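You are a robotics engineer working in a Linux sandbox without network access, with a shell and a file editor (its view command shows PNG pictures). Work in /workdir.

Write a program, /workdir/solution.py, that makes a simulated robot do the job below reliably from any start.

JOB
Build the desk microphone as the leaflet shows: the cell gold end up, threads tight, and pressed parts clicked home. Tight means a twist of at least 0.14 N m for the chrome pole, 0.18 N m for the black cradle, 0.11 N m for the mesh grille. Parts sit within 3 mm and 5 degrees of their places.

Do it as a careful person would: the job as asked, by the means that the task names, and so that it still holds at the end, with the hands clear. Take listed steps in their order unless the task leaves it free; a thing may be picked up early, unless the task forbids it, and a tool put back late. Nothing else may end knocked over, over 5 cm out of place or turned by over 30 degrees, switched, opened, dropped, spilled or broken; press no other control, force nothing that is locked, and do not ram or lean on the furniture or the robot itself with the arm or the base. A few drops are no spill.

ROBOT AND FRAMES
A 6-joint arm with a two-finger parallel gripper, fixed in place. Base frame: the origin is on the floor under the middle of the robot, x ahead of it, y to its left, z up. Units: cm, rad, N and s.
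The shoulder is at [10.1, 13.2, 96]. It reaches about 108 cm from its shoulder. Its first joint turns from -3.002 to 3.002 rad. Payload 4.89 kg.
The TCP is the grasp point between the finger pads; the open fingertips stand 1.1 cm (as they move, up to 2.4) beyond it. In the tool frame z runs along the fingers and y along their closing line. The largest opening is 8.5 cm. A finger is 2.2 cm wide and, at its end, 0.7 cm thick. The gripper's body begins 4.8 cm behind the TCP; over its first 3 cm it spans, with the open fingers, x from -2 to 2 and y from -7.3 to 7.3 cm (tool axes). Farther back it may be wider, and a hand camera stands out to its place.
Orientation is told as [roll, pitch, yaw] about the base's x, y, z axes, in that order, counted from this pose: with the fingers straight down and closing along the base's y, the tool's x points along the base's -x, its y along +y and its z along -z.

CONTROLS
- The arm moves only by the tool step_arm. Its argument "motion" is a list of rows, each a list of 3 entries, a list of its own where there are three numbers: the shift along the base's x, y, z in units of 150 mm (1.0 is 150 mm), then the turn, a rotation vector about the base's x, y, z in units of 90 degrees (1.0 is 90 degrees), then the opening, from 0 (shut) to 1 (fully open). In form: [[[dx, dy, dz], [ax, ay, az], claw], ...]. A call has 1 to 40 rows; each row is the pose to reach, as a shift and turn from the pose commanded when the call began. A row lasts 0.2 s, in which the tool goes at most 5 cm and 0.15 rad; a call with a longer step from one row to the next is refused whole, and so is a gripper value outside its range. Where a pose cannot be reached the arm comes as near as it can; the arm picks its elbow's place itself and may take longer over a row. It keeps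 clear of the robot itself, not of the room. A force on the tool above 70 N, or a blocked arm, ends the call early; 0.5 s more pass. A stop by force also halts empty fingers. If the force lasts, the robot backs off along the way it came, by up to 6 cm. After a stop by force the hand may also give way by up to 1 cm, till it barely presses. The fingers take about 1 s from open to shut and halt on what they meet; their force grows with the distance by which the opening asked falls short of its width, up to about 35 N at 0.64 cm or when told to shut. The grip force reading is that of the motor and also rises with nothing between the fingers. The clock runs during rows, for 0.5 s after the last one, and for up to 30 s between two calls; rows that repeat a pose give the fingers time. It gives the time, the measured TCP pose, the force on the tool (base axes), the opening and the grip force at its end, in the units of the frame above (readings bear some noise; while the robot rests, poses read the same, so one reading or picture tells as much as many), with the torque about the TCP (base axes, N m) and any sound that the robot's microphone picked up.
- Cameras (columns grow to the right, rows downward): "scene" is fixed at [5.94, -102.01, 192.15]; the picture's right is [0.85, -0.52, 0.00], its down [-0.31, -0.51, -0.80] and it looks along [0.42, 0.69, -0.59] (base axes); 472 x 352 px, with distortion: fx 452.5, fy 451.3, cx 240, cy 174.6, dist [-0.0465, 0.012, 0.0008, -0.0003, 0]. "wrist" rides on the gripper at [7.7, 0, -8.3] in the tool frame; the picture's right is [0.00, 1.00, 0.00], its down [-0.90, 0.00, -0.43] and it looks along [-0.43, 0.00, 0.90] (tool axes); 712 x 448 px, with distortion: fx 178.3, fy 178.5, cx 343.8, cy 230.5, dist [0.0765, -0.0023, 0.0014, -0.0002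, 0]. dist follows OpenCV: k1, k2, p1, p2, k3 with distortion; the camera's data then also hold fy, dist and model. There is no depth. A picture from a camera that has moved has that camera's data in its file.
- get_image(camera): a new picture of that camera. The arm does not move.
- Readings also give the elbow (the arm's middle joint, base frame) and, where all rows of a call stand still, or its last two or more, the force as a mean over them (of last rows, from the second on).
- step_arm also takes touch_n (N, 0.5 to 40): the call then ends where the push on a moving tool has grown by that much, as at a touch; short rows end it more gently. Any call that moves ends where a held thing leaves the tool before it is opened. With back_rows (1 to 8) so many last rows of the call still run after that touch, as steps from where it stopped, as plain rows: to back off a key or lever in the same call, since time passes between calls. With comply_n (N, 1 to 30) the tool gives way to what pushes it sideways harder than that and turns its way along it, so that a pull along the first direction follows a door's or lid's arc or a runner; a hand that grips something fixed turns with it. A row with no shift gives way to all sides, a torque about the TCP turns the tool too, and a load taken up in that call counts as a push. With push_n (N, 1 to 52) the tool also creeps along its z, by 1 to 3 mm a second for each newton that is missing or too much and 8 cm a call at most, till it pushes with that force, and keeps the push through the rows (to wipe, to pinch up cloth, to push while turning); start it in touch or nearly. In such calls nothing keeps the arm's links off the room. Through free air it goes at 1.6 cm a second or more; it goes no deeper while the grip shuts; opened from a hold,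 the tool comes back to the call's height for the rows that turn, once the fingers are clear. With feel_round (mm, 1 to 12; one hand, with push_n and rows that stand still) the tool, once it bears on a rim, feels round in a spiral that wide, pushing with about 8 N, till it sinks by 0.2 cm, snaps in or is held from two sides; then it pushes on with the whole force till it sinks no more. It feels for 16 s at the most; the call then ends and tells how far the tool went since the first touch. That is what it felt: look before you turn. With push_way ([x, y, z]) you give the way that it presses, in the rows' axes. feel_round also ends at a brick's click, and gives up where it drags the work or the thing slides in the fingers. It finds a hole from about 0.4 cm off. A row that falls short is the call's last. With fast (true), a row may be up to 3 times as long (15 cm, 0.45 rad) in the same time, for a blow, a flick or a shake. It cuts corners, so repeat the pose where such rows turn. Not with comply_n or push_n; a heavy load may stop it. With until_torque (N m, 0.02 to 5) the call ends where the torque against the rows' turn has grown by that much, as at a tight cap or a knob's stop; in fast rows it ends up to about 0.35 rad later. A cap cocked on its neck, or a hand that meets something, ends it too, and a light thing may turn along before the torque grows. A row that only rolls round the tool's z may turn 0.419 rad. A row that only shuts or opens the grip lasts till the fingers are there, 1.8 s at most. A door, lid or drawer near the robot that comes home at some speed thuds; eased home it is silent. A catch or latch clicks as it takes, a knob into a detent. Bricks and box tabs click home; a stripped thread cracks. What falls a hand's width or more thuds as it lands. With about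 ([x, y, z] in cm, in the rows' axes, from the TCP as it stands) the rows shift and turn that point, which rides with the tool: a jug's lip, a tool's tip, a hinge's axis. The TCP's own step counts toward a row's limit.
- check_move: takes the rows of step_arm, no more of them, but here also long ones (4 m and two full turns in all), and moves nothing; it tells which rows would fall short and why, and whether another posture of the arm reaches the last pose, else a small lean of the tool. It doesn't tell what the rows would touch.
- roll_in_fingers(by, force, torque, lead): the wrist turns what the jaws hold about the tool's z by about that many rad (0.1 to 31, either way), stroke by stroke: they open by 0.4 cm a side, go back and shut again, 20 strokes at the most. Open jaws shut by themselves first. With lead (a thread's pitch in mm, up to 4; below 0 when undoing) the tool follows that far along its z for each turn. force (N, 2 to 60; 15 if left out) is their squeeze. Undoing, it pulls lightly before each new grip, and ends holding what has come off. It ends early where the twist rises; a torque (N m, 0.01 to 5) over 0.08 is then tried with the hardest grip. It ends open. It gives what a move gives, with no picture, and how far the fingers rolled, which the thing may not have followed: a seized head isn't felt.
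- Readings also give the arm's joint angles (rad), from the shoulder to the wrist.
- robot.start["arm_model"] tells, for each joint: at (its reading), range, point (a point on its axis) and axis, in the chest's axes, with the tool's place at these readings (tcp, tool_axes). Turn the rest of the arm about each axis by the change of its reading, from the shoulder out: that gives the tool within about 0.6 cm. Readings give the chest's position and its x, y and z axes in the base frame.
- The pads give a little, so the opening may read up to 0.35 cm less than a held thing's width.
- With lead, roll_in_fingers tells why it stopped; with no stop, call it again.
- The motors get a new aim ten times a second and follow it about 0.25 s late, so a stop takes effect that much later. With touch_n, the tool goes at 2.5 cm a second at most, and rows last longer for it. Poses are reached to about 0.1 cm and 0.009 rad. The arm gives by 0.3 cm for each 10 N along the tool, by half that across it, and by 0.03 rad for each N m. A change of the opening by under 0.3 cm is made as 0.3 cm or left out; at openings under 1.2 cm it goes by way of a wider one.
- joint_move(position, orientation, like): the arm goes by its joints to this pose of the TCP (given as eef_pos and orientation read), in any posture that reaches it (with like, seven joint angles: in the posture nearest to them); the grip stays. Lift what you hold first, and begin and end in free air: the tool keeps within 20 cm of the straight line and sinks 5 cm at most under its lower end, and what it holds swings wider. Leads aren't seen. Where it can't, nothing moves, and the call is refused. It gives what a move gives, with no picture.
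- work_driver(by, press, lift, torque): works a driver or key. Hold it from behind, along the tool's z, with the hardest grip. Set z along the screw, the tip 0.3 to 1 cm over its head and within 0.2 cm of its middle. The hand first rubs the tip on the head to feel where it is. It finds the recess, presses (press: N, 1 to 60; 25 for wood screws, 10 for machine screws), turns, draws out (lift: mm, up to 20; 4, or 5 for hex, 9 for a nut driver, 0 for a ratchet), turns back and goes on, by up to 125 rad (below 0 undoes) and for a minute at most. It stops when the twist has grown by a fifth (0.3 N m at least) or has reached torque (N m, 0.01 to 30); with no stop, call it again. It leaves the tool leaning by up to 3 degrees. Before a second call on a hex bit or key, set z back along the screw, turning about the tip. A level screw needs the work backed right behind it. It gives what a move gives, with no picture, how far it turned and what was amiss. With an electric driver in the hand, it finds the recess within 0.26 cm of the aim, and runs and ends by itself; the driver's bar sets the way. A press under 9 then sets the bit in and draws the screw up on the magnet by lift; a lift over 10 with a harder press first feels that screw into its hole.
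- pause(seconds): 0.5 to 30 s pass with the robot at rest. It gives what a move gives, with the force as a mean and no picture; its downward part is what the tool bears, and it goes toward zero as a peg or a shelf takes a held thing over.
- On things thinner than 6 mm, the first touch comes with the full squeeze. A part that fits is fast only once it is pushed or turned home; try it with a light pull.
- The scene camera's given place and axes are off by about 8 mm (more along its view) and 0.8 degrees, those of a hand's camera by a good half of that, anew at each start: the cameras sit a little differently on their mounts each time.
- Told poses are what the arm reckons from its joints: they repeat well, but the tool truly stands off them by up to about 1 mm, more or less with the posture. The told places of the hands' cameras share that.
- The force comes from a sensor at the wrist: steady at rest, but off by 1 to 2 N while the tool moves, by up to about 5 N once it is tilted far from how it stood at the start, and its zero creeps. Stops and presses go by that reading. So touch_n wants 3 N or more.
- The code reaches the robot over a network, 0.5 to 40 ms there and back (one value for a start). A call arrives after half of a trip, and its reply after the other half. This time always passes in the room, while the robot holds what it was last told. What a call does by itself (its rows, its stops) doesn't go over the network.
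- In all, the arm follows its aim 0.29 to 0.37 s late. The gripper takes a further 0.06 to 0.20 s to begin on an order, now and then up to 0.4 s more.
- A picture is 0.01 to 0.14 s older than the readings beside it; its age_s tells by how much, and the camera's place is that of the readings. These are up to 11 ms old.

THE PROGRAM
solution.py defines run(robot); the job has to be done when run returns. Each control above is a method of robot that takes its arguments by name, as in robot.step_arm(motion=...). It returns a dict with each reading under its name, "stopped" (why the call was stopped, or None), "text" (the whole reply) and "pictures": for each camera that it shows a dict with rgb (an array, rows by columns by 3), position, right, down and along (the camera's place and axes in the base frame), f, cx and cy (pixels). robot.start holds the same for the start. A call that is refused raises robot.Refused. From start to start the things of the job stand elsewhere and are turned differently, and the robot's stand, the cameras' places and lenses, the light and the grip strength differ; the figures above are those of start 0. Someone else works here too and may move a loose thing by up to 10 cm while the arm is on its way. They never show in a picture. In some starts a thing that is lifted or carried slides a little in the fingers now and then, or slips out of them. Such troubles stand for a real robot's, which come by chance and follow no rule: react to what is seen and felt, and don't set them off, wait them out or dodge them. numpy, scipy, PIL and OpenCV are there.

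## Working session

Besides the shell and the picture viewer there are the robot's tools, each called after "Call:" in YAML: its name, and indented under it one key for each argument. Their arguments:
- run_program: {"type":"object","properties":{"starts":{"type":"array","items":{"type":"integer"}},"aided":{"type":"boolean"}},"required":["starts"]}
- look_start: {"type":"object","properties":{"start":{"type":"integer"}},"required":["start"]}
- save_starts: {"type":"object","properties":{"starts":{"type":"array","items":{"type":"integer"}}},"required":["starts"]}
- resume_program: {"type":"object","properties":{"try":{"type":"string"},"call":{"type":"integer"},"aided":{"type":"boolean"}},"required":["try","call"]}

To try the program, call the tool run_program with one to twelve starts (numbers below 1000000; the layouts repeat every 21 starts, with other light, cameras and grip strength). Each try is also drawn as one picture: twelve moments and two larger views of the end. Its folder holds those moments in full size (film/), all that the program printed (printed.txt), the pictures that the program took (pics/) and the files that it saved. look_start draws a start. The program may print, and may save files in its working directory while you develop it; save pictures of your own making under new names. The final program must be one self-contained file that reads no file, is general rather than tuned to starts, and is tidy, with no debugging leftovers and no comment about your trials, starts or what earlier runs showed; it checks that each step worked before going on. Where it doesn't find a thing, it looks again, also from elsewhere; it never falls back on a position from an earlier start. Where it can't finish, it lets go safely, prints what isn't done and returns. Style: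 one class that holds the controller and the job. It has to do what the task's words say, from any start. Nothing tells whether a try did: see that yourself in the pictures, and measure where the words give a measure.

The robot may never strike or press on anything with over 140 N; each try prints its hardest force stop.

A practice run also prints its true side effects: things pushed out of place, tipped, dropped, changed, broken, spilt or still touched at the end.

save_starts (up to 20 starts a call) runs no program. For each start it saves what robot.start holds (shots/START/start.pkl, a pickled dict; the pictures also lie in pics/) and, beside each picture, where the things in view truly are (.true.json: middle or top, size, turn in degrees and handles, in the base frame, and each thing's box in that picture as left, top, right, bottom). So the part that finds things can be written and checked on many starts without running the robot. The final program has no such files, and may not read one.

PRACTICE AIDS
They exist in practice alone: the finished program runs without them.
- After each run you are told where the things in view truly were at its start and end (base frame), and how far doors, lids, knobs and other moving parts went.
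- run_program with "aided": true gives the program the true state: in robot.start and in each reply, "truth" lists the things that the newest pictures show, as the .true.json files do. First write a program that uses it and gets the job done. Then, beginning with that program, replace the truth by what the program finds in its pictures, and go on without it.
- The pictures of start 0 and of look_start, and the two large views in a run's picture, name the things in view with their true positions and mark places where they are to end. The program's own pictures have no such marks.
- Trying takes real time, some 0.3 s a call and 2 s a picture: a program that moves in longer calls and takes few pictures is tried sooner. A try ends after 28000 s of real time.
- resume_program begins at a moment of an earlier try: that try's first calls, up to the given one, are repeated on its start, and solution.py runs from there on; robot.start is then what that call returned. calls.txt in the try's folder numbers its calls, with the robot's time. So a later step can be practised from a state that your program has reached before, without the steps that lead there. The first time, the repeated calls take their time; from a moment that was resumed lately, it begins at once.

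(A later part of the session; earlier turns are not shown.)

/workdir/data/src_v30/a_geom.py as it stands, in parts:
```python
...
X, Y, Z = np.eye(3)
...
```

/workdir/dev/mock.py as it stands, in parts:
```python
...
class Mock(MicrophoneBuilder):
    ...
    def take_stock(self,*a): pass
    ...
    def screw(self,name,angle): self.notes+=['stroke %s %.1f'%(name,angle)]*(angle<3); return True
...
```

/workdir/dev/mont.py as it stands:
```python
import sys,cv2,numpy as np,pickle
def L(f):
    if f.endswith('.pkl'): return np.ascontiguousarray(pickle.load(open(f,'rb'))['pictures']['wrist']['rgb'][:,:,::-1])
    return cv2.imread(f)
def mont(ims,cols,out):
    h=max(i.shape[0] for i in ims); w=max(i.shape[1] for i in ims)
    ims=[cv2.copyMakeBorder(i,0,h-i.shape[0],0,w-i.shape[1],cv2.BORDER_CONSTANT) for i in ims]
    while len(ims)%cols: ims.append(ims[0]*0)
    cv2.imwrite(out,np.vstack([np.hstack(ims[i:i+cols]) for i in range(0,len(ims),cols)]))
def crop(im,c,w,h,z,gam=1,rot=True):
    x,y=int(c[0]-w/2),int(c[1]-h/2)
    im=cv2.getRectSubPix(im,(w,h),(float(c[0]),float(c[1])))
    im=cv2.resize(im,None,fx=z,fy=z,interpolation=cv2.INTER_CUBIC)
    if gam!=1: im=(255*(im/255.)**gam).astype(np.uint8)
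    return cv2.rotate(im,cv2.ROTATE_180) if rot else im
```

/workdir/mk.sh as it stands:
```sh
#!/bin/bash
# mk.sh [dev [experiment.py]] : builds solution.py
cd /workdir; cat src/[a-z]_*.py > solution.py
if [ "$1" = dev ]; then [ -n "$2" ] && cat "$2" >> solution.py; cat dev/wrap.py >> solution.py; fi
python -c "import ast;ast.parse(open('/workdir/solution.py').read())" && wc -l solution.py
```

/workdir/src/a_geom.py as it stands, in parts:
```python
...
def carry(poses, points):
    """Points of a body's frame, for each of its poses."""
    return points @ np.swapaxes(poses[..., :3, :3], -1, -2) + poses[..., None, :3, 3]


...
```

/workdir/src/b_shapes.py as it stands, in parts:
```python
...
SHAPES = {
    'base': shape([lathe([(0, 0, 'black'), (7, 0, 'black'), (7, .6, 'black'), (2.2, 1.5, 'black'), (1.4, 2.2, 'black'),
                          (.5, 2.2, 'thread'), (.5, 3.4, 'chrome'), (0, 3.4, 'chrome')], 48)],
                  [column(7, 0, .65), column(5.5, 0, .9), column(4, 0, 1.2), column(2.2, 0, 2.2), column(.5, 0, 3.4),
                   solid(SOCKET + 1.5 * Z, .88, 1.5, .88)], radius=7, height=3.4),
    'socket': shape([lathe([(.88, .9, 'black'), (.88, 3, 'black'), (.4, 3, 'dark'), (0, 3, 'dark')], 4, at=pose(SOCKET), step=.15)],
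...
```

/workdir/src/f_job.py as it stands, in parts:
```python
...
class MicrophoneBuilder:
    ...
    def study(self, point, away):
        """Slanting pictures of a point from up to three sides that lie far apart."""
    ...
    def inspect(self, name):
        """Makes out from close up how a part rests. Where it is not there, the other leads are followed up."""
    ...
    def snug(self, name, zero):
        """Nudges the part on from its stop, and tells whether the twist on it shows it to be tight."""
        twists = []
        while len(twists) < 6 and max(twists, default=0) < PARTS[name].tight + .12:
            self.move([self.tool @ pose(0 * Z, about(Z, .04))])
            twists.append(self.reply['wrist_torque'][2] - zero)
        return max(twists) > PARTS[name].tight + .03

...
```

```bash
cd /workdir; sed -n 331,640p src/f_job.py
```

```text
        self.leads.pop('base', None)

    # ------------------------------------------------------------ taking and setting down

    def approach(self, name, hold):
        """Brings the open hand before a part."""
        self.travel(drawn_back(self.things[name] @ hold, lead(name, hold)), PARTS[name].width + GAPE)

    def close_on(self, name, hold):
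        part, tool = PARTS[name], self.things[name] @ hold
        before = drawn_back(tool, lead(name, hold) - .5)
        self.settle(before)
        blocked = self.feel_towards(tool, .6) and length((tool - self.tool)[:3, 3]) > .35
        if not blocked:
            self.grip(part.shut)
        if blocked or not -.45 < self.reply['opening'] - part.width < .25:
            self.grip(part.width + GAPE)
            self.glide(before)
            self.forget(name)
            raise Setback(f'the fingers have not got hold of the {name}')
        self.things[name] = shifted(self.things[name], (self.tool - tool)[:3, 3] @ tool[:3, 1] * tool[:3, 1])
        self.held, self.hold, self.gripped = name, np.linalg.inv(self.things[name]) @ self.tool, self.reply['opening']

    def let_go(self):
        name, self.held = self.held, None
        self.grip(PARTS[name].width + GAPE)
        self.glide(drawn_back(self.tool, lead(name, self.hold)))

    def take(self, name, holds):
        """Picks a part up with the last of the grasps; those before it only centre it."""
        self.approach(name, holds[0])
        seen = self.confirm(name, [self.look()])
        if name != 'shield' and length((seen - self.things[name])[:3, 3]) > .35:
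            self.things[name] = seen
        for hold, following in zip(holds, holds[1:]):
            self.close_on(name, hold)
            self.let_go()
            self.approach(name, following)
        self.close_on(name, holds[-1])
        self.glide(shifted(self.tool, LIFT * Z))

    def set_down(self, goal, height=LIFT):
        """Carries the held part over a goal, lowers it till it bears and lets go."""
        name, tool = self.held, goal @ self.hold
        self.travel(first_in_reach(shifted(tool, np.outer(np.arange(height, 1, -.5), Z))))
        self.feel_towards(shifted(tool, -Z), 2)
        if name == 'shield' and self.tool[2, 3] > tool[2, 3] + .5:
            self.feel_round()
        self.things[name], self.offered = goal, False
        self.let_go()

    def whim(self, count):
        """Random numbers that vary the plans, more so after each setback."""
        return .25 * self.setbacks * self.rng.random(count)

    def free_spots(self, name):
        """Spots for setting a part down, the roomiest and nearest first, with what each costs."""
        at, depth, width, _ = self.top
        spots = spots_on(at, depth - 5, width - 6, 2)
        spots = spots[length((spots - SHOULDER)[:, :2]) < 88]
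        gaps = distance(self.obstacles(name), spots[:, None] + np.outer([.5, 4, 9], Z)).min(1) - SHAPES[name].radius
        costs = .5 * np.maximum(6 - gaps, 0) + .03 * length(spots - self.things[name][:3, 3])
        best = [k for k in np.argsort(costs) if gaps[k] > 1.5]
        return spots[best], costs[best]

    def plan_shift(self, name):
        """A grasp and a goal that stand a part on a free spot, or else lay it down so that it can be stood up next."""
        at, solids = self.things[name], self.obstacles(name)
        spots, costs = self.free_spots(name)
        keep = list(islice((k for k, spot in enumerate(spots) if plan_centring(name, pose(spot), solids, .45) is not None), 20))
        goals = pose(spots[keep])[:, None] @ spins(16)
        plan = plan_transfer(name, at, (0, 12, 24, 35, 45, 55, 65, 80), goals, costs[keep], solids, self.whim)
        if plan or name == 'ring':
            return plan
        goals, costs = (pose(spots[:60])[:, None] @ rests(name, 12)[1]).reshape(-1, 4, 4), np.repeat(costs[:60], 12)
        raising = grasp(name, 50 * DEGREE, np.mean(PARTS[name].stretch), -.5)
        keep = np.flatnonzero(room_to_handle(name, goals, raising, solids) > 1.3)[:80]
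        return plan_transfer(name, at, (60, 75, 83, 90, 97, 105, 120, 135), goals[keep, None] @ spins(48), costs[keep], solids, self.whim)

    def shift(self, name):
        plan = self.plan_shift(name)
        if not plan:
            raise Setback(f'the {name} cannot be got at')
        self.take(name, [plan[0]])
        self.set_down(plan[1])

    def fetch(self, name):
        """Takes a round part from above, centred, and gives its place on the base. It is first stood up where that is needed."""
        for _ in range(4):
            self.inspect(name)
            holds = plan_centring(name, self.things[name], self.obstacles(name))
            if holds is not None:
                self.take(name, holds)
                places = self.sweep(name, self.hold)
                nearest = np.argmin(length(rotation_between(self.things[name], self.things['base'] @ places)))
                return places[0 if PARTS[name].fixing == 'screw' else nearest]
            self.shift(name)
        raise Setback(f'the {name} cannot be stood up')

    def fetch_shield(self):
        """Takes the shield by its sleeve in a way that suits the socket, and gives its place on the base."""
        self.find_socket()
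        if upright(self.things['shield']):
            self.put('shield', self.confirm('shield', self.look_down(self.things['shield'], SHAPES['shield'].height)))
        else:
            self.inspect('shield')
        base = self.things['base']
        plan = plan_transfer('shield', self.things['shield'], (38, 41, 45, 50, 55, 60, 66, 72), (base @ seat('shield') @ spins(2))[None],
                             np.zeros(1), self.obstacles('shield'), self.whim)
        if not plan:
            raise Setback('the shield cannot be got at')
        self.take('shield', [plan[0]])
        return np.linalg.inv(base) @ plan[1]

    # ------------------------------------------------------------ fitting

    def rise(self):
        """How far the held part is above its seat, or if it has slid, how far it would be."""
        return (self.tool @ np.linalg.inv(self.hold))[2, 3] - TABLE - PARTS[self.held].seat

    def over_seat(self):
        """Whether the held part has been brought over its place."""
        return self.offered and length((self.tool @ np.linalg.inv(self.hold) - self.things['base'] @ seat(self.held))[:2, 3]) < 2

    def overlap(self, name):
        """How far a part goes over or into what bears it."""
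        return (SHAPES['socket'] if name == 'shield' else stack(self.built)).height - PARTS[name].seat

    def sweep(self, name, hold):
        """A part's places on the base over the longest clear turn of the hand that holds it, in the screwing sense."""
        roll = joints_for(self.things['base'] @ seat(name) @ hold)[5]
        places = seat(name) @ pose(0 * Z, about(Z, roll - np.arange(-2.8, 2.81, .07)))
        clear = room(self.things['base'] @ places @ hold, PARTS[name].width + GAPE, self.obstacles(name, 'base', *self.built)) > .8
        places = max(np.split(places[clear], np.flatnonzero(np.diff(np.flatnonzero(clear)) > 1) + 1), key=len)
        if len(places) < (12 if PARTS[name].fixing == 'screw' else 1):
            raise Setback('there is no room round the base')
        return places

    def feel_round(self):
        self.move([self.tool], push_n=8, feel_round=4, push_way=DOWN)
        self.ease()

    def screw(self, name, angle):
        """Turns the part between the fingers on by up to an angle, and tells whether its thread has come to a stop."""
        return any(self.move(poses, 2, push_n=6, until_torque=PARTS[name].tight) for poses in self.rolled(angle, .07))

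    def snug(self, name, zero):
        """Nudges the part on from its stop, and tells whether the twist on it shows it to be tight."""
        twists = []
        while len(twists) < 6 and max(twists, default=0) < PARTS[name].tight + .12:
            self.move([self.tool @ pose(0 * Z, about(Z, .04))])
            twists.append(self.reply['wrist_torque'][2] - zero)
        return max(twists) > PARTS[name].tight + .03

    def engage(self, name, stroke):
        """Tells whether the held part, which bears on something, is in. Where its height leaves a doubt, it is tried."""
        part = PARTS[name]
        if part.fixing == 'screw':
            self.screw(name, stroke)
            self.ease()
        if self.rise() < part.loose + .17 and name != 'shield':
            return True
        if part.fixing == 'screw':
            fast = self.feel_towards(shifted(self.tool, .8 * Z), force=4.5)
            self.ease()
            return fast
        if part.fixing == 'press':
            self.press(27)
            return self.clicked
        return self.rise() < self.overlap(name) - .5

    def offer(self, name):
        """Fetches a part and leaves it in its place on the base, where it still has to be fixed."""
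        place, over = self.fetch_shield() if name == 'shield' else self.fetch(name), self.overlap(name)
        seated, slack = self.things['base'] @ place @ self.hold, PARTS[name].stretch[1] - PARTS[name].tip
        stroke = .035 * len(self.sweep(name, self.hold)) if PARTS[name].fixing == 'screw' else 0
        self.offered, self.clicked = True, False
        self.travel(first_in_reach(shifted(seated, np.outer(over + np.arange(slack + .7, .6, -.2), Z))))
        self.confirm('base', [self.look()])
        if not self.feel_towards(shifted(seated, (over + .6) * Z), .3):
            self.settle(shifted(seated, (over + .6) * Z))
            if not self.feel_towards(shifted(seated, -.7 * Z), over + 1.3):
                raise Setback(f'the {name} does not come to bear')
        if not self.engage(name, stroke):
            self.feel_round()
            if not self.engage(name, stroke):
                raise Setback(f'the {name} does not go in')
        self.things[name] = self.things['base'] @ place
        self.let_go()

    def tighten(self, name):
        """Screws a part home stroke by stroke."""
        part, hold = PARTS[name], grasp(name, 0, PARTS[name].tip + PARTS[name].loose / 2, 0)
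        places = self.things['base'] @ self.sweep(name, hold)
        stroke, self.things[name] = .07 * (len(places) - 3), places[0]
        self.approach(name, hold)
        self.close_on(name, hold)
        self.held, first, zero = None, joints_for(self.tool)[5], self.reply['wrist_torque'][2]
        for _ in range(int(6 * 2 * np.pi / stroke) + 1):
            tight = self.screw(name, stroke) and self.snug(name, zero)
            self.grip(part.width + GAPE)
            if tight:
                return self.glide(drawn_back(self.tool, lead(name, hold)))
            for poses in self.rolled(first - joints_for(self.tool)[5], .35):
                self.move(poses, 2)
            self.settle(places[0] @ hold)
            zero = self.reply['wrist_torque'][2]
            self.grip(part.shut)
        raise Setback(f'the {name} does not get tight')

    def gauge(self, name, force=0):
        """Feels with the fingertips how far a part's top is above where it belongs, after a push if a force is given."""
        part, base = PARTS[name], self.things['base']
        height = part.seat + SHAPES[name].height + fingertip(part.probe)
        tools = pose(base[:3, 3] + height * Z, hand_axes(0)) @ spins(24)
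        tool = tools[np.argmax(np.minimum(room(tools, OPEN, self.obstacles(name, 'base', *self.built)), 2)
                               - .1 * abs(joints_for(tools)[:, 5] - joints_for(self.tool)[5]))]
        above = first_in_reach(shifted(tool, np.outer(np.arange(min(self.overlap(name), 2.5) + .8, .5, -.2), Z)))
        self.travel(above)
        self.grip(part.probe)
        touched = self.feel_towards(shifted(tool, -.6 * Z), 2)
        if touched and force and self.tool[2, 3] - tool[2, 3] < part.loose + .25:
            self.press(force)
        rise = self.tool[2, 3] - tool[2, 3] if touched else -np.inf
        self.glide(above)
        return rise

    def fix(self, name):
        """Tightens or presses a part that has been offered, and makes sure that it is home."""
        part = PARTS[name]
        self.things[name] = self.things['base'] @ seat(name)
        self.examine(name)
        rise = self.gauge(name, 36 * (part.fixing == 'press' and not self.clicked))
        if rise < -.45:
            self.offered = False
            self.forget(name)
            raise Setback(f'the {name} is not on the base')
        if rise > part.loose + .25:
            self.things[name] = shifted(self.things['base'] @ seat(name), rise * Z)
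            self.shift(name)
            raise Setback(f'the {name} was not in its place')
        if part.fixing == 'screw':
            self.tighten(name)
            self.examine(name)
            rise = self.gauge(name)
        if abs(rise) > .25 + .2 * (part.fixing == 'lay') or part.fixing == 'press' and not self.clicked:
            raise Setback(f'the {name} is not home')

    def back_off(self):
        """Puts back what is held, or lets go of it where it is fast, and opens the hand."""
        name = self.held
        if name:
            at, on_base = self.tool @ np.linalg.inv(self.hold), self.over_seat()
            lift = self.overlap(name) + SLIDE + 1 - self.rise() if on_base else LIFT
            if self.feel_towards(first_in_reach(shifted(self.tool, np.outer(np.linspace(max(lift, .5), .5, 12), Z))), .3, 5) and on_base:
                self.things[name] = at
                self.let_go()
            else:
                self.set_down(self.things[name], LIFT + SLIDE)
        elif self.opening < self.reply['opening'] - .3:
            self.grip(min(self.reply['opening'] + GAPE, OPEN))

    def assemble(self, name):
        if self.setbacks or not self.built:
            self.back_off()
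            self.survey(name)
            if name == 'shield' or not self.offered:
                self.examine(name)
            if 'base' in self.leads:
                self.find_socket()
        if name == 'shield':
            if not self.clicked:
                self.offer(name)
            self.confirm(name, self.look_down(self.things[name], SHAPES[name].height), .1)
        else:
            if not self.offered:
                self.offer(name)
            self.fix(name)
        self.built.append(name)
        self.put('base', self.things['base'])

    def retire(self):
        """Puts down what is held and takes the hand away from the work."""
        for _ in range(3):
            try:
                self.back_off()
                bearing = heading(self.tool[:3, 3] - SHOULDER)
                return self.travel(pose(SHOULDER + about(Z, bearing) @ [55, 0, 22], hand_axes(bearing)))
            except Setback as setback:
                print(f'while retiring: {setback}')

    def build(self):
        for name in PARTS:
            self.offered, self.clicked, self.setbacks = False, False, 0
            while name not in self.built and self.setbacks < ATTEMPTS:
                try:
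                    self.assemble(name)
                except Setback as setback:
                    self.setbacks += 1
                    print(f'{name}: {setback}')
            if name not in self.built:
                break
        self.retire()
        missing = [name for name in PARTS if name not in self.built]
        print(f'Not done: {", ".join(missing)}.' if missing else 'The microphone is built.')


def run(robot):
    MicrophoneBuilder(robot).build()
```

```bash
cd /workdir; cat dev/wrap.py; cat dev/mock.py; cat dev/t39.py; cat dev/show.py; cat dev/sb.py
```

```text
# ================= DEV WRAPPER =================
import pickle as _pk, sys as _sys, time as _tm, traceback as _tb
_LOG=[]; _B=[None]
def _where():
    f=_sys._getframe(2); out=[]
    while f:
        if f.f_locals.get('self') is _B[0] and f.f_code.co_name not in('move','follow','<genexpr>','<listcomp>','<lambda>','build'):
            n=f.f_locals.get('name'); out.append(f.f_code.co_name+('(%s)'%n if f.f_code.co_name=='assemble' else ''))
        f=f.f_back
    return out[::-1]
def _state():
    b=_B[0]; return dict(things=dict(b.things),held=b.held,hold=b.hold,built=list(b.built),mount=b.mount,cpu=_tm.process_time(),wall=_tm.time()) if b and hasattr(b,'held') else {}
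class _Rec:
    def __init__(s,r): s.r=r; s.start=r.start; s.Refused=r.Refused; _LOG.append(('start',{},r.start,[],{}))
    def __getattr__(s,n):
        f=getattr(s.r,n)
        def g(**kw):
            w=_where(); st=_state(); o=f(**kw); _LOG.append((n,kw,o,w,st)); return o
        return g
_fit=fit
def fit(views,body,at,*a,**k):
    r=_fit(views,body,at,*a,**k); c=_sys._getframe(1).f_code.co_name
    if c not in('search','<genexpr>','calibrated'):
        _LOG.append(('fit',dict(name=next((n for n,b in SHAPES.items() if b is body),'stack'),guess=at,views=len(views)),vars(r),_where(),_state()))
    return r
_SB=Setback.__init__
def _sb(self,*a): _SB(self,*a); _LOG.append(('setback',{},dict(text=str(a)),_where(),_state()))
Setback.__init__=_sb
_init=MicrophoneBuilder.__init__
def _i(self,r): _B[0]=self; _init(self,r)
MicrophoneBuilder.__init__=_i
_run=run
def run(robot):
    t=_tm.time()
    try: (globals().get('EXPERIMENT') or _run)(_Rec(robot))
    except Exception: print(''.join(_tb.format_exc().splitlines(True)[-7:]))
    finally:
        _pk.dump(_LOG,open('log.pkl','wb')); print('calls',sum(l[0]=='step_arm' for l in _LOG),'pics',sum(l[0]=='get_image' for l in _LOG),'cpu %.0f wall %.0f'%(_tm.process_time(),_tm.time()-t))
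"""mock.py layouts seeds : kinematic run of the whole job on (perturbed) true layouts"""
import dv
from dv import *
W=poses()
def fake_fit(views,body,at,*a,**k): return SimpleNamespace(at=at,score=1,area=999,colour=2,lines=.5,quality=6)
dv.fit=fake_fit; dv.without=lambda v,s:v
class Mock(MicrophoneBuilder):
    low=9
    def put_tool(self,t):
        self.reply.update(eef_pos=t[:3,3].copy(),orientation=Rotation.from_matrix(t[:3,:3]@hand_axes(0).T).as_euler('xyz'))
    def move(self,poses,still=3,**o):
        P=np.array([self.tool,*poses]); self.rows+=len(P)+still; self.calls+=1
        if leeway(joints_for(P)).min()<-.03: self.notes.append('RANGE %s %s'%(sys._getframe(2).f_code.co_name+'/'+sys._getframe(3).f_code.co_name,np.round(joints_for(P)[leeway(joints_for(P)).argmin()],2)))
        self.put_tool(P[-1]); self.reply['opening']=max(self.opening,PARTS[self.name].width if sys._getframe(2).f_code.co_name in('close_on','tighten') or self.held else 0); return False
    def feel_towards(self,goal,slow=1.5,force=4):
        c=sys._getframe(1).f_code.co_name; up={'set_down':1,'gauge':.6,'offer':.7*(slow>1)}.get(c,0)
        self.move([shifted(goal,up*Z)]); return up>0
    def look(self,*a): return None
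    def take_stock(self,*a): pass
    def engage(self,*a): self.clicked=True; return True
    def screw(self,name,angle): self.notes+=['stroke %s %.1f'%(name,angle)]*(angle<3); return True
    def find_socket(self):
        base=self.things['base']; self.study(base[:3,3]+2*Z,15); self.study(carry(base,SOCKET+2.5*Z[None])[0],7)
    def assemble(self,name): self.name=name; super().assemble(name)
    def set_down(self,goal,*a): self.notes+=['lay '+self.name]*(not upright(goal)); super().set_down(goal,*a)
def world(s,seed):
    rng=np.random.default_rng(seed*100+s); P,T=survey(s); A=dict(W[s]); top=table_frame(T)@pose((-10.7,-15,0))
    if seed:
        G=pose(A['base'][:3,3])@pose([*rng.uniform([-4,-5],[min(4,89.5-A['base'][0,3]),5]),0],about(Z,rng.uniform(-.06,.06)))@pose(-A['base'][:3,3])
        A={n:G@a for n,a in A.items()}; top=G@top; A['base']=A['base']@pose(0*Z,about(Z,rng.uniform(0,7)))
        for n in list(PARTS)[:-1]:
            for k in range(200):
                c=middle(SHAPES[n],A[n])*[1,1,0]; far=rng.random()<.15
                a=pose(c+about(Z,rng.uniform(0,7))@X*(rng.uniform(5,10) if far else rng.uniform(0,2)))@pose(0*Z,about(Z,rng.uniform(0,7)))@pose(-c)@A[n]
                S=[o for m,b in A.items() if m!=n for o in placed(SHAPES[m].bulk,b)]; pts=carry(a,SHAPES[n].faces[::9,:3])
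                if distance(S,pts).min()>2 and distance([solid(top,18,50,67)],pts).max()<0: A[n]=a; break
    return A,top
def trial(s,seed):
    class R: start=dict(eef_pos=np.array([58.8,-2.5,111.6]),orientation=np.zeros(3),opening=8.5,contact_force=[0,0,0])
    b=Mock(R); b.things,at=world(s,seed); b.notes=[]; b.rows=b.calls=0; depth,width=20.7,69; b.top=solid(at,depth,0,width)
    b.walls=[solid(at @ pose((depth + 20) * X), 20, 200, 200)] + [solid(at @ pose(side * (width + 19) * Y), 200, 200, 20) for side in (-1, 1)]
    dv.print=lambda t:b.notes.append(t) if 'is built' not in t else None
    t0=time.time(); b.build(); return b,time.time()-t0
if __name__=='__main__':
    for seed in eval(sys.argv[2]):
        for s in eval(sys.argv[1]):
            b,t=trial(s,seed); sys.stdout.write('%d/%d %.0fs rows %d %s\n'%(s,seed,t,b.rows,'; '.join(dict.fromkeys(b.notes)))); sys.stdout.flush()
"""shield stage only, many socket directions"""
from mock import *
import mock
def one(s,seed,yaw):
    class R: start=dict(eef_pos=np.array([58.8,-2.5,111.6]),orientation=np.zeros(3),opening=8.5,contact_force=[0,0,0])
    b=Mock(R); b.things,at=world(s,seed); b.notes=[]; b.rows=b.calls=0; depth,width=20.7,69; b.top=solid(at,depth,0,width)
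    b.walls=[solid(at @ pose((depth + 20) * X), 20, 200, 200)] + [solid(at @ pose(side * (width + 19) * Y), 200, 200, 20) for side in (-1, 1)]
    b.built=list(PARTS)[:-1]; B=b.things['base']; b.put('base',B if yaw is None else pose(B[:3,3],about(Z,yaw*DEGREE))); b.name='shield'
    b.find_socket=lambda:None; b.look_down=lambda *a:[]
    try: b.offer('shield'); b.retire(); h=b.hold; return '%.0f'%(np.arccos(-h[2,2])/DEGREE*np.sign(-h[2,0] or 1))+'!'*len(b.notes)
    except Setback as e: return 'X' if 'got at' in str(e) else str(e)[:12].replace(' ','_')
if __name__=='__main__':
    for seed in eval(sys.argv[2]):
      for s in eval(sys.argv[1]):
        A=world(s,seed)[0]; t=time.time()
        sys.stdout.write('%d/%d gap %.0f yaw %.0f: %s  %.0fs\n'%(s,seed,carry(np.linalg.inv(A['leaflet']),A['base'][None,:3,3])[0,0],heading(A['base'][:3,0])/DEGREE,' '.join(one(s,seed,y) for y in eval(sys.argv[3])),time.time()-t)); sys.stdout.flush()
"""show.py RUN [regex on the stack] : condensed log"""
from dv import *
import re,os
def load(run):
    d=glob.glob(f'/workdir/runs/{run}*')[0] if '_' not in run else f'/workdir/runs/{run}'
    return pickle.load(open(d+'/log.pkl','rb'))
def truth_of(o): return {NAMES[t['name']]:t for t in o.get('truth',[]) if t['name'] in NAMES}
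KNOWN=('time_s','eef_pos','orientation','contact_force','wrist_torque','opening','grip_force','joint','elbow','chest','mean force','taken')
def extra(o):
    t=' | '.join(l for l in o['text'].split('\n') if not l.startswith(KNOWN))
    return t.replace("the force on the tool changed by as much as was asked; the commanded pose now lies on the row's line, as far along as the tool got",'touch').replace('stopped in row','row').replace('; the commanded pose is now the measured one','')
if __name__=='__main__':
    log=load(sys.argv[1]); pat=sys.argv[2] if len(sys.argv)>2 else '.'; T={}; k=0
    for i,(n,kw,o,w,st) in enumerate(log):
        lab='/'.join(w).replace('assemble','')
        if n in('get_image','step_arm'): k+=1
        if n=='get_image': T=truth_of(o)
        if not re.search(pat,lab+' '+n): continue
        if n=='step_arm':
            opt=' '.join(f'{a}={b}' for a,b in kw.items() if a not in('motion','push_way'))
            print(k,lab[-42:],len(kw['motion']),opt,'t%.0f'%o['time_s'],np.array(o['eef_pos']),'q6 %.2f'%o['joint angles'][-1],'F',o['contact_force'],'Tz',o['wrist_torque'][2],'w',o['opening'],extra(o))
        elif n=='fit':
            nm=kw['name']; b=SHAPES['base' if nm=='stack' else nm]; t=T.get('base' if nm=='stack' else nm)
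            e=10*(middle(b,o['at'])-t['centre']) if t else None
            print(k,lab[-42:],'FIT',nm,'moved',np.round(10*(middle(b,o['at'])-middle(b,kw['guess'])),1),'%.1fdeg'%(length(rotation_between(kw['guess'],o['at'])[0])/DEGREE),'err',None if e is None else np.round(e,1),'tilt',t and t['tilt'],'col %.2f lin %.2f area %.0f'%(o['colour'],o['lines'],o['area']))
        elif n=='setback': print(k,lab,'SETBACK',o['text'])
def views_of(log,pat,mount=None):
    """(index, view, truth, state) of the pictures whose label matches"""
    out=[]; last=None; k=0; leaf=[l[4]['things']['leaflet'] for l in log if l[4] and 'leaflet' in l[4].get('things',{})][-1]; inv=np.linalg.inv(leaf)
    for n,kw,o,w,st in log:
        if n in('get_image','step_arm'): k+=1
        if n in('step_arm','start'): last=o
        if n=='get_image' and re.search(pat,'/'.join(w)):
            v=rawview(o['pictures']['wrist'],np.zeros(6)); v.at=v.told@(st['mount'] if mount is None else mount); v.tool=tool_of(last); v.opening=last['opening']; mask_hand(v,.15)
            develop(v,lambda p:(lambda q:(q[:,0]>-29)&(q[:,0]<-10)&(np.abs(q[:,1])<45))(carry(inv,p))); v.k=k; v.truth=truth_of(o); v.st=st; v.label='/'.join(w); out.append(v)
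    return out
"""sb.py RUN [before after]: the calls round each setback"""
import subprocess,sys,re
out=subprocess.run(['python','show.py',sys.argv[1]],capture_output=True,text=True).stdout.split('\n')
a,b=(int(sys.argv[2]),int(sys.argv[3])) if len(sys.argv)>2 else (8,2)
pat=sys.argv[4] if len(sys.argv)>4 else '.'
for i,l in enumerate(out):
    if 'SETBACK' in l and re.search(pat,l):
        for m in out[max(i-a,0):i+b+1]: print(re.sub(r'(\.\d\d)\d+',r'\1',m)[:215])
        print()
```

```bash
cd /workdir/dev; cat dv.py | head -60; python - <<'E'
import re
s=open('mock.py').read()
s=s.replace("dv.fit=fake_fit; dv.without=lambda v,s:v","dv.fit=fake_fit")
s=s.replace("    def take_stock(self,*a): pass\n","    def take_stock(self,*a): pass\n    def inspect(self,name): self.study(carry(self.things[name],SHAPES[name].heart*Z[None])[0],7)\n")
open('mock.py','w').write(s)
E
cd /workdir; ./mk.sh dev; cd dev; export OMP_NUM_THREADS=1; (timeout 500 python mock.py "range(0,21,2)" "[0]" > /tmp/m0.txt 2>&1 &) ; timeout 500 python mock.py "range(1,21,2)" "[0]" > /tmp/m1.txt 2>&1; sleep 20; cat /tmp/m0.txt /tmp/m1.txt
```

```text
"""dev helpers on top of the program's modules"""
import sys,pickle,glob,time
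sys.path.insert(0,'/workdir/dev')
from mont import mont,crop
for _f in sorted(glob.glob('/workdir/src/[a-z]_*.py')): exec(compile(open(_f).read(),_f,'exec'))
np.set_printoptions(precision=2,suppress=True,linewidth=190)
FIX=pickle.load(open('/workdir/data/fix.pkl','rb'))
NAMES={'round stand base':'base','chrome pole':'pole','red damping ring':'ring','black cradle':'cradle','green cell':'cell','gold topped capsule':'capsule','mesh grille':'grille','pop shield':'shield','oak parts block':'block','microphone barrel':'barrel','leaflet':'leaflet','fern':'fern','pen pot':'pens'}
def rawview(pic,fix):
    told=pose(pic['position'],np.stack([pic['right'],pic['down'],pic['along']],1))
    return SimpleNamespace(rgb=pic['rgb'],told=told,at=told@pose(fix[:3],turn(fix[3:6])),dist=[float(x) for x in pic['dist']],lens=[float(pic[k]) for k in('f','fy','cx','cy')])
def overlay(v,items,centre=None,half=6,size=340,gam=0.65):
    """items: (body,pose)"""
    b,at=items[0]; c=carry(at,np.array([[0,0,b.height/2]]))[0] if centre is None else np.array(centre,float)
    q=project(v,c); w=half*v.lens[0]/((c-v.at[:3,3])@v.at[:3,2]); z=size/(2*w)
    M=np.array([[z,0,size/2-z*q[0]],[0,z,size/2-z*q[1]]],float)
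    im=cv2.warpAffine(np.ascontiguousarray(v.rgb[:,:,::-1]),M,(size,size),flags=cv2.INTER_CUBIC); im=(255*(im/255.)**gam).astype(np.uint8)
    for b,at in items:
        P=carry(at,b.creases[outline(v,b,at),:3]); P=P[~hidden(v,P,placed(b.solids,at))]
        for a in project(v,P)*z+M[:,2]:
            if np.abs(a).max()<5000: cv2.circle(im,(int(a[0]*8),int(a[1]*8)),7,(0,255,0),-1,cv2.LINE_AA,3)
    return im
def survey(s):
    log=pickle.load(open(f'/workdir/data/survey{s}.pkl','rb')); P=[]; T={}
    for n,kw,o in log:
        for t in o.get('truth',[]):
            if t['name'] in NAMES: T[NAMES[t['name']]]=t
        if 'eef_pos' in o: last=o
        if n=='get_image': P.append((o['pictures']['wrist'],last))
    return P,T
def lying(c,yaw,b): 
    R=about(Z,yaw)@about(Y,np.pi/2); return pose(np.array([c[0],c[1],TABLE+b.radius])-R[:,2]*b.height/2,R)
def tool_of(r): return pose(r['eef_pos'],Rotation.from_euler('xyz',r['orientation']).as_matrix()@hand_axes(0))
def table_frame(T):
    f=T['fern']; R=about(Z,(f['yaw']+90)*DEGREE); o=np.array(f['centre'])+R@[6.2,-40,0]; o[2]=TABLE
    return pose(o,R)
def devview(pic,r,fix,desk):
    v=rawview(pic,fix); v.tool=tool_of(r); v.opening=r['opening']; mask_hand(v,.15); inv=np.linalg.inv(desk)
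    def top(p):
        q=carry(inv,p); return (q[:,0]>-29)&(q[:,0]<-10)&(np.abs(q[:,1])<45)
    develop(v,top); return v
def standing(t,dy=0): return pose([*t['centre'][:2],t['foot_top_z'][0]],about(Z,(t['yaw']+dy)*DEGREE))
def poses():
    W=pickle.load(open('/workdir/data/poses.pkl','rb'))
    for A in W.values(): A['books']=A.pop('magazines')
    return W
1538 solution.py
Traceback (most recent call last):
  File "/workdir/dev/mock.py", line 48, in <module>
    b,t=trial(s,seed); sys.stdout.write('%d/%d %.0fs rows %d %s\n'%(s,seed,t,b.rows,'; '.join(dict.fromkeys(b.notes)))); sys.stdout.flush()
        ~~~~~^^^^^^^^
  File "/workdir/dev/mock.py", line 44, in trial
    t0=time.time(); b.build(); return b,time.time()-t0
                    ~~~~~~~^^
  File "/workdir/src/f_job.py", line 627, in build
    self.assemble(name)
    ~~~~~~~~~~~~~^^^^^^
  File "/workdir/dev/mock.py", line 25, in assemble
    def assemble(self,name): self.name=name; super().assemble(name)
                                             ~~~~~~~~~~~~~~~~^^^^^^
  File "/workdir/src/f_job.py", line 608, in assemble
    self.fix(name)
    ~~~~~~~~^^^^^^
  File "/workdir/src/f_job.py", line 573, in fix
    self.tighten(name)
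    ~~~~~~~~~~~~^^^^^^
  File "/workdir/src/f_job.py", line 528, in tighten
    self.held, first, zero = None, joints_for(self.tool)[5], self.reply['wrist_torque'][2]
                                                             ~~~~~~~~~~^^^^^^^^^^^^^^^^
KeyError: 'wrist_torque'
Traceback (most recent call last):
  File "/workdir/dev/mock.py", line 48, in <module>
    b,t=trial(s,seed); sys.stdout.write('%d/%d %.0fs rows %d %s\n'%(s,seed,t,b.rows,'; '.join(dict.fromkeys(b.notes)))); sys.stdout.flush()
        ~~~~~^^^^^^^^
  File "/workdir/dev/mock.py", line 44, in trial
    t0=time.time(); b.build(); return b,time.time()-t0
                    ~~~~~~~^^
  File "/workdir/src/f_job.py", line 627, in build
    self.assemble(name)
    ~~~~~~~~~~~~~^^^^^^
  File "/workdir/dev/mock.py", line 25, in assemble
    def assemble(self,name): self.name=name; super().assemble(name)
                                             ~~~~~~~~~~~~~~~~^^^^^^
  File "/workdir/src/f_job.py", line 608, in assemble
    self.fix(name)
    ~~~~~~~~^^^^^^
  File "/workdir/src/f_job.py", line 573, in fix
    self.tighten(name)
    ~~~~~~~~~~~~^^^^^^
  File "/workdir/src/f_job.py", line 528, in tighten
    self.held, first, zero = None, joints_for(self.tool)[5], self.reply['wrist_torque'][2]
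                                                             ~~~~~~~~~~^^^^^^^^^^^^^^^^
KeyError: 'wrist_torque'
```

```bash
cd /workdir/dev; python - <<'E'
s=open('mock.py').read()
s=s.replace("opening=8.5,contact_force=[0,0,0])","opening=8.5,contact_force=[0,0,0],wrist_torque=[0,0,0])")
s=s.replace("    def screw(self","    def snug(self,*a): return True\n    def screw(self")
open('mock.py','w').write(s)
E
export OMP_NUM_THREADS=1; (timeout 500 python mock.py "range(0,21,2)" "[0]" > /tmp/m0.txt 2>&1 &) ; timeout 500 python mock.py "range(1,21,2)" "[0]" > /tmp/m1.txt 2>&1; sleep 30; cat /tmp/m0.txt /tmp/m1.txt | cut -c1-400
```

```text
0/0 32s rows 3904 lay barrel
2/0 42s rows 4212 lay barrel
4/0 23s rows 3382 
6/0 44s rows 4196 
8/0 23s rows 3749 
10/0 40s rows 4252 lay grille
12/0 34s rows 4103 lay barrel; lay grille
14/0 41s rows 4163 lay grille
16/0 26s rows 3536 
18/0 36s rows 3874 lay pole; lay barrel
20/0 66s rows 4284 lay grille
1/0 38s rows 4175 lay pole; lay barrel
3/0 32s rows 4118 lay barrel
5/0 44s rows 4045 lay grille
7/0 48s rows 4286 lay pole; lay barrel
9/0 29s rows 4214 lay barrel
11/0 47s rows 4114 lay pole; lay grille
13/0 27s rows 4265 lay pole; lay barrel
15/0 48s rows 4346 lay pole; lay grille
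17/0 29s rows 4091 lay grille
19/0 40s rows 3974 lay barrel; lay grille
```

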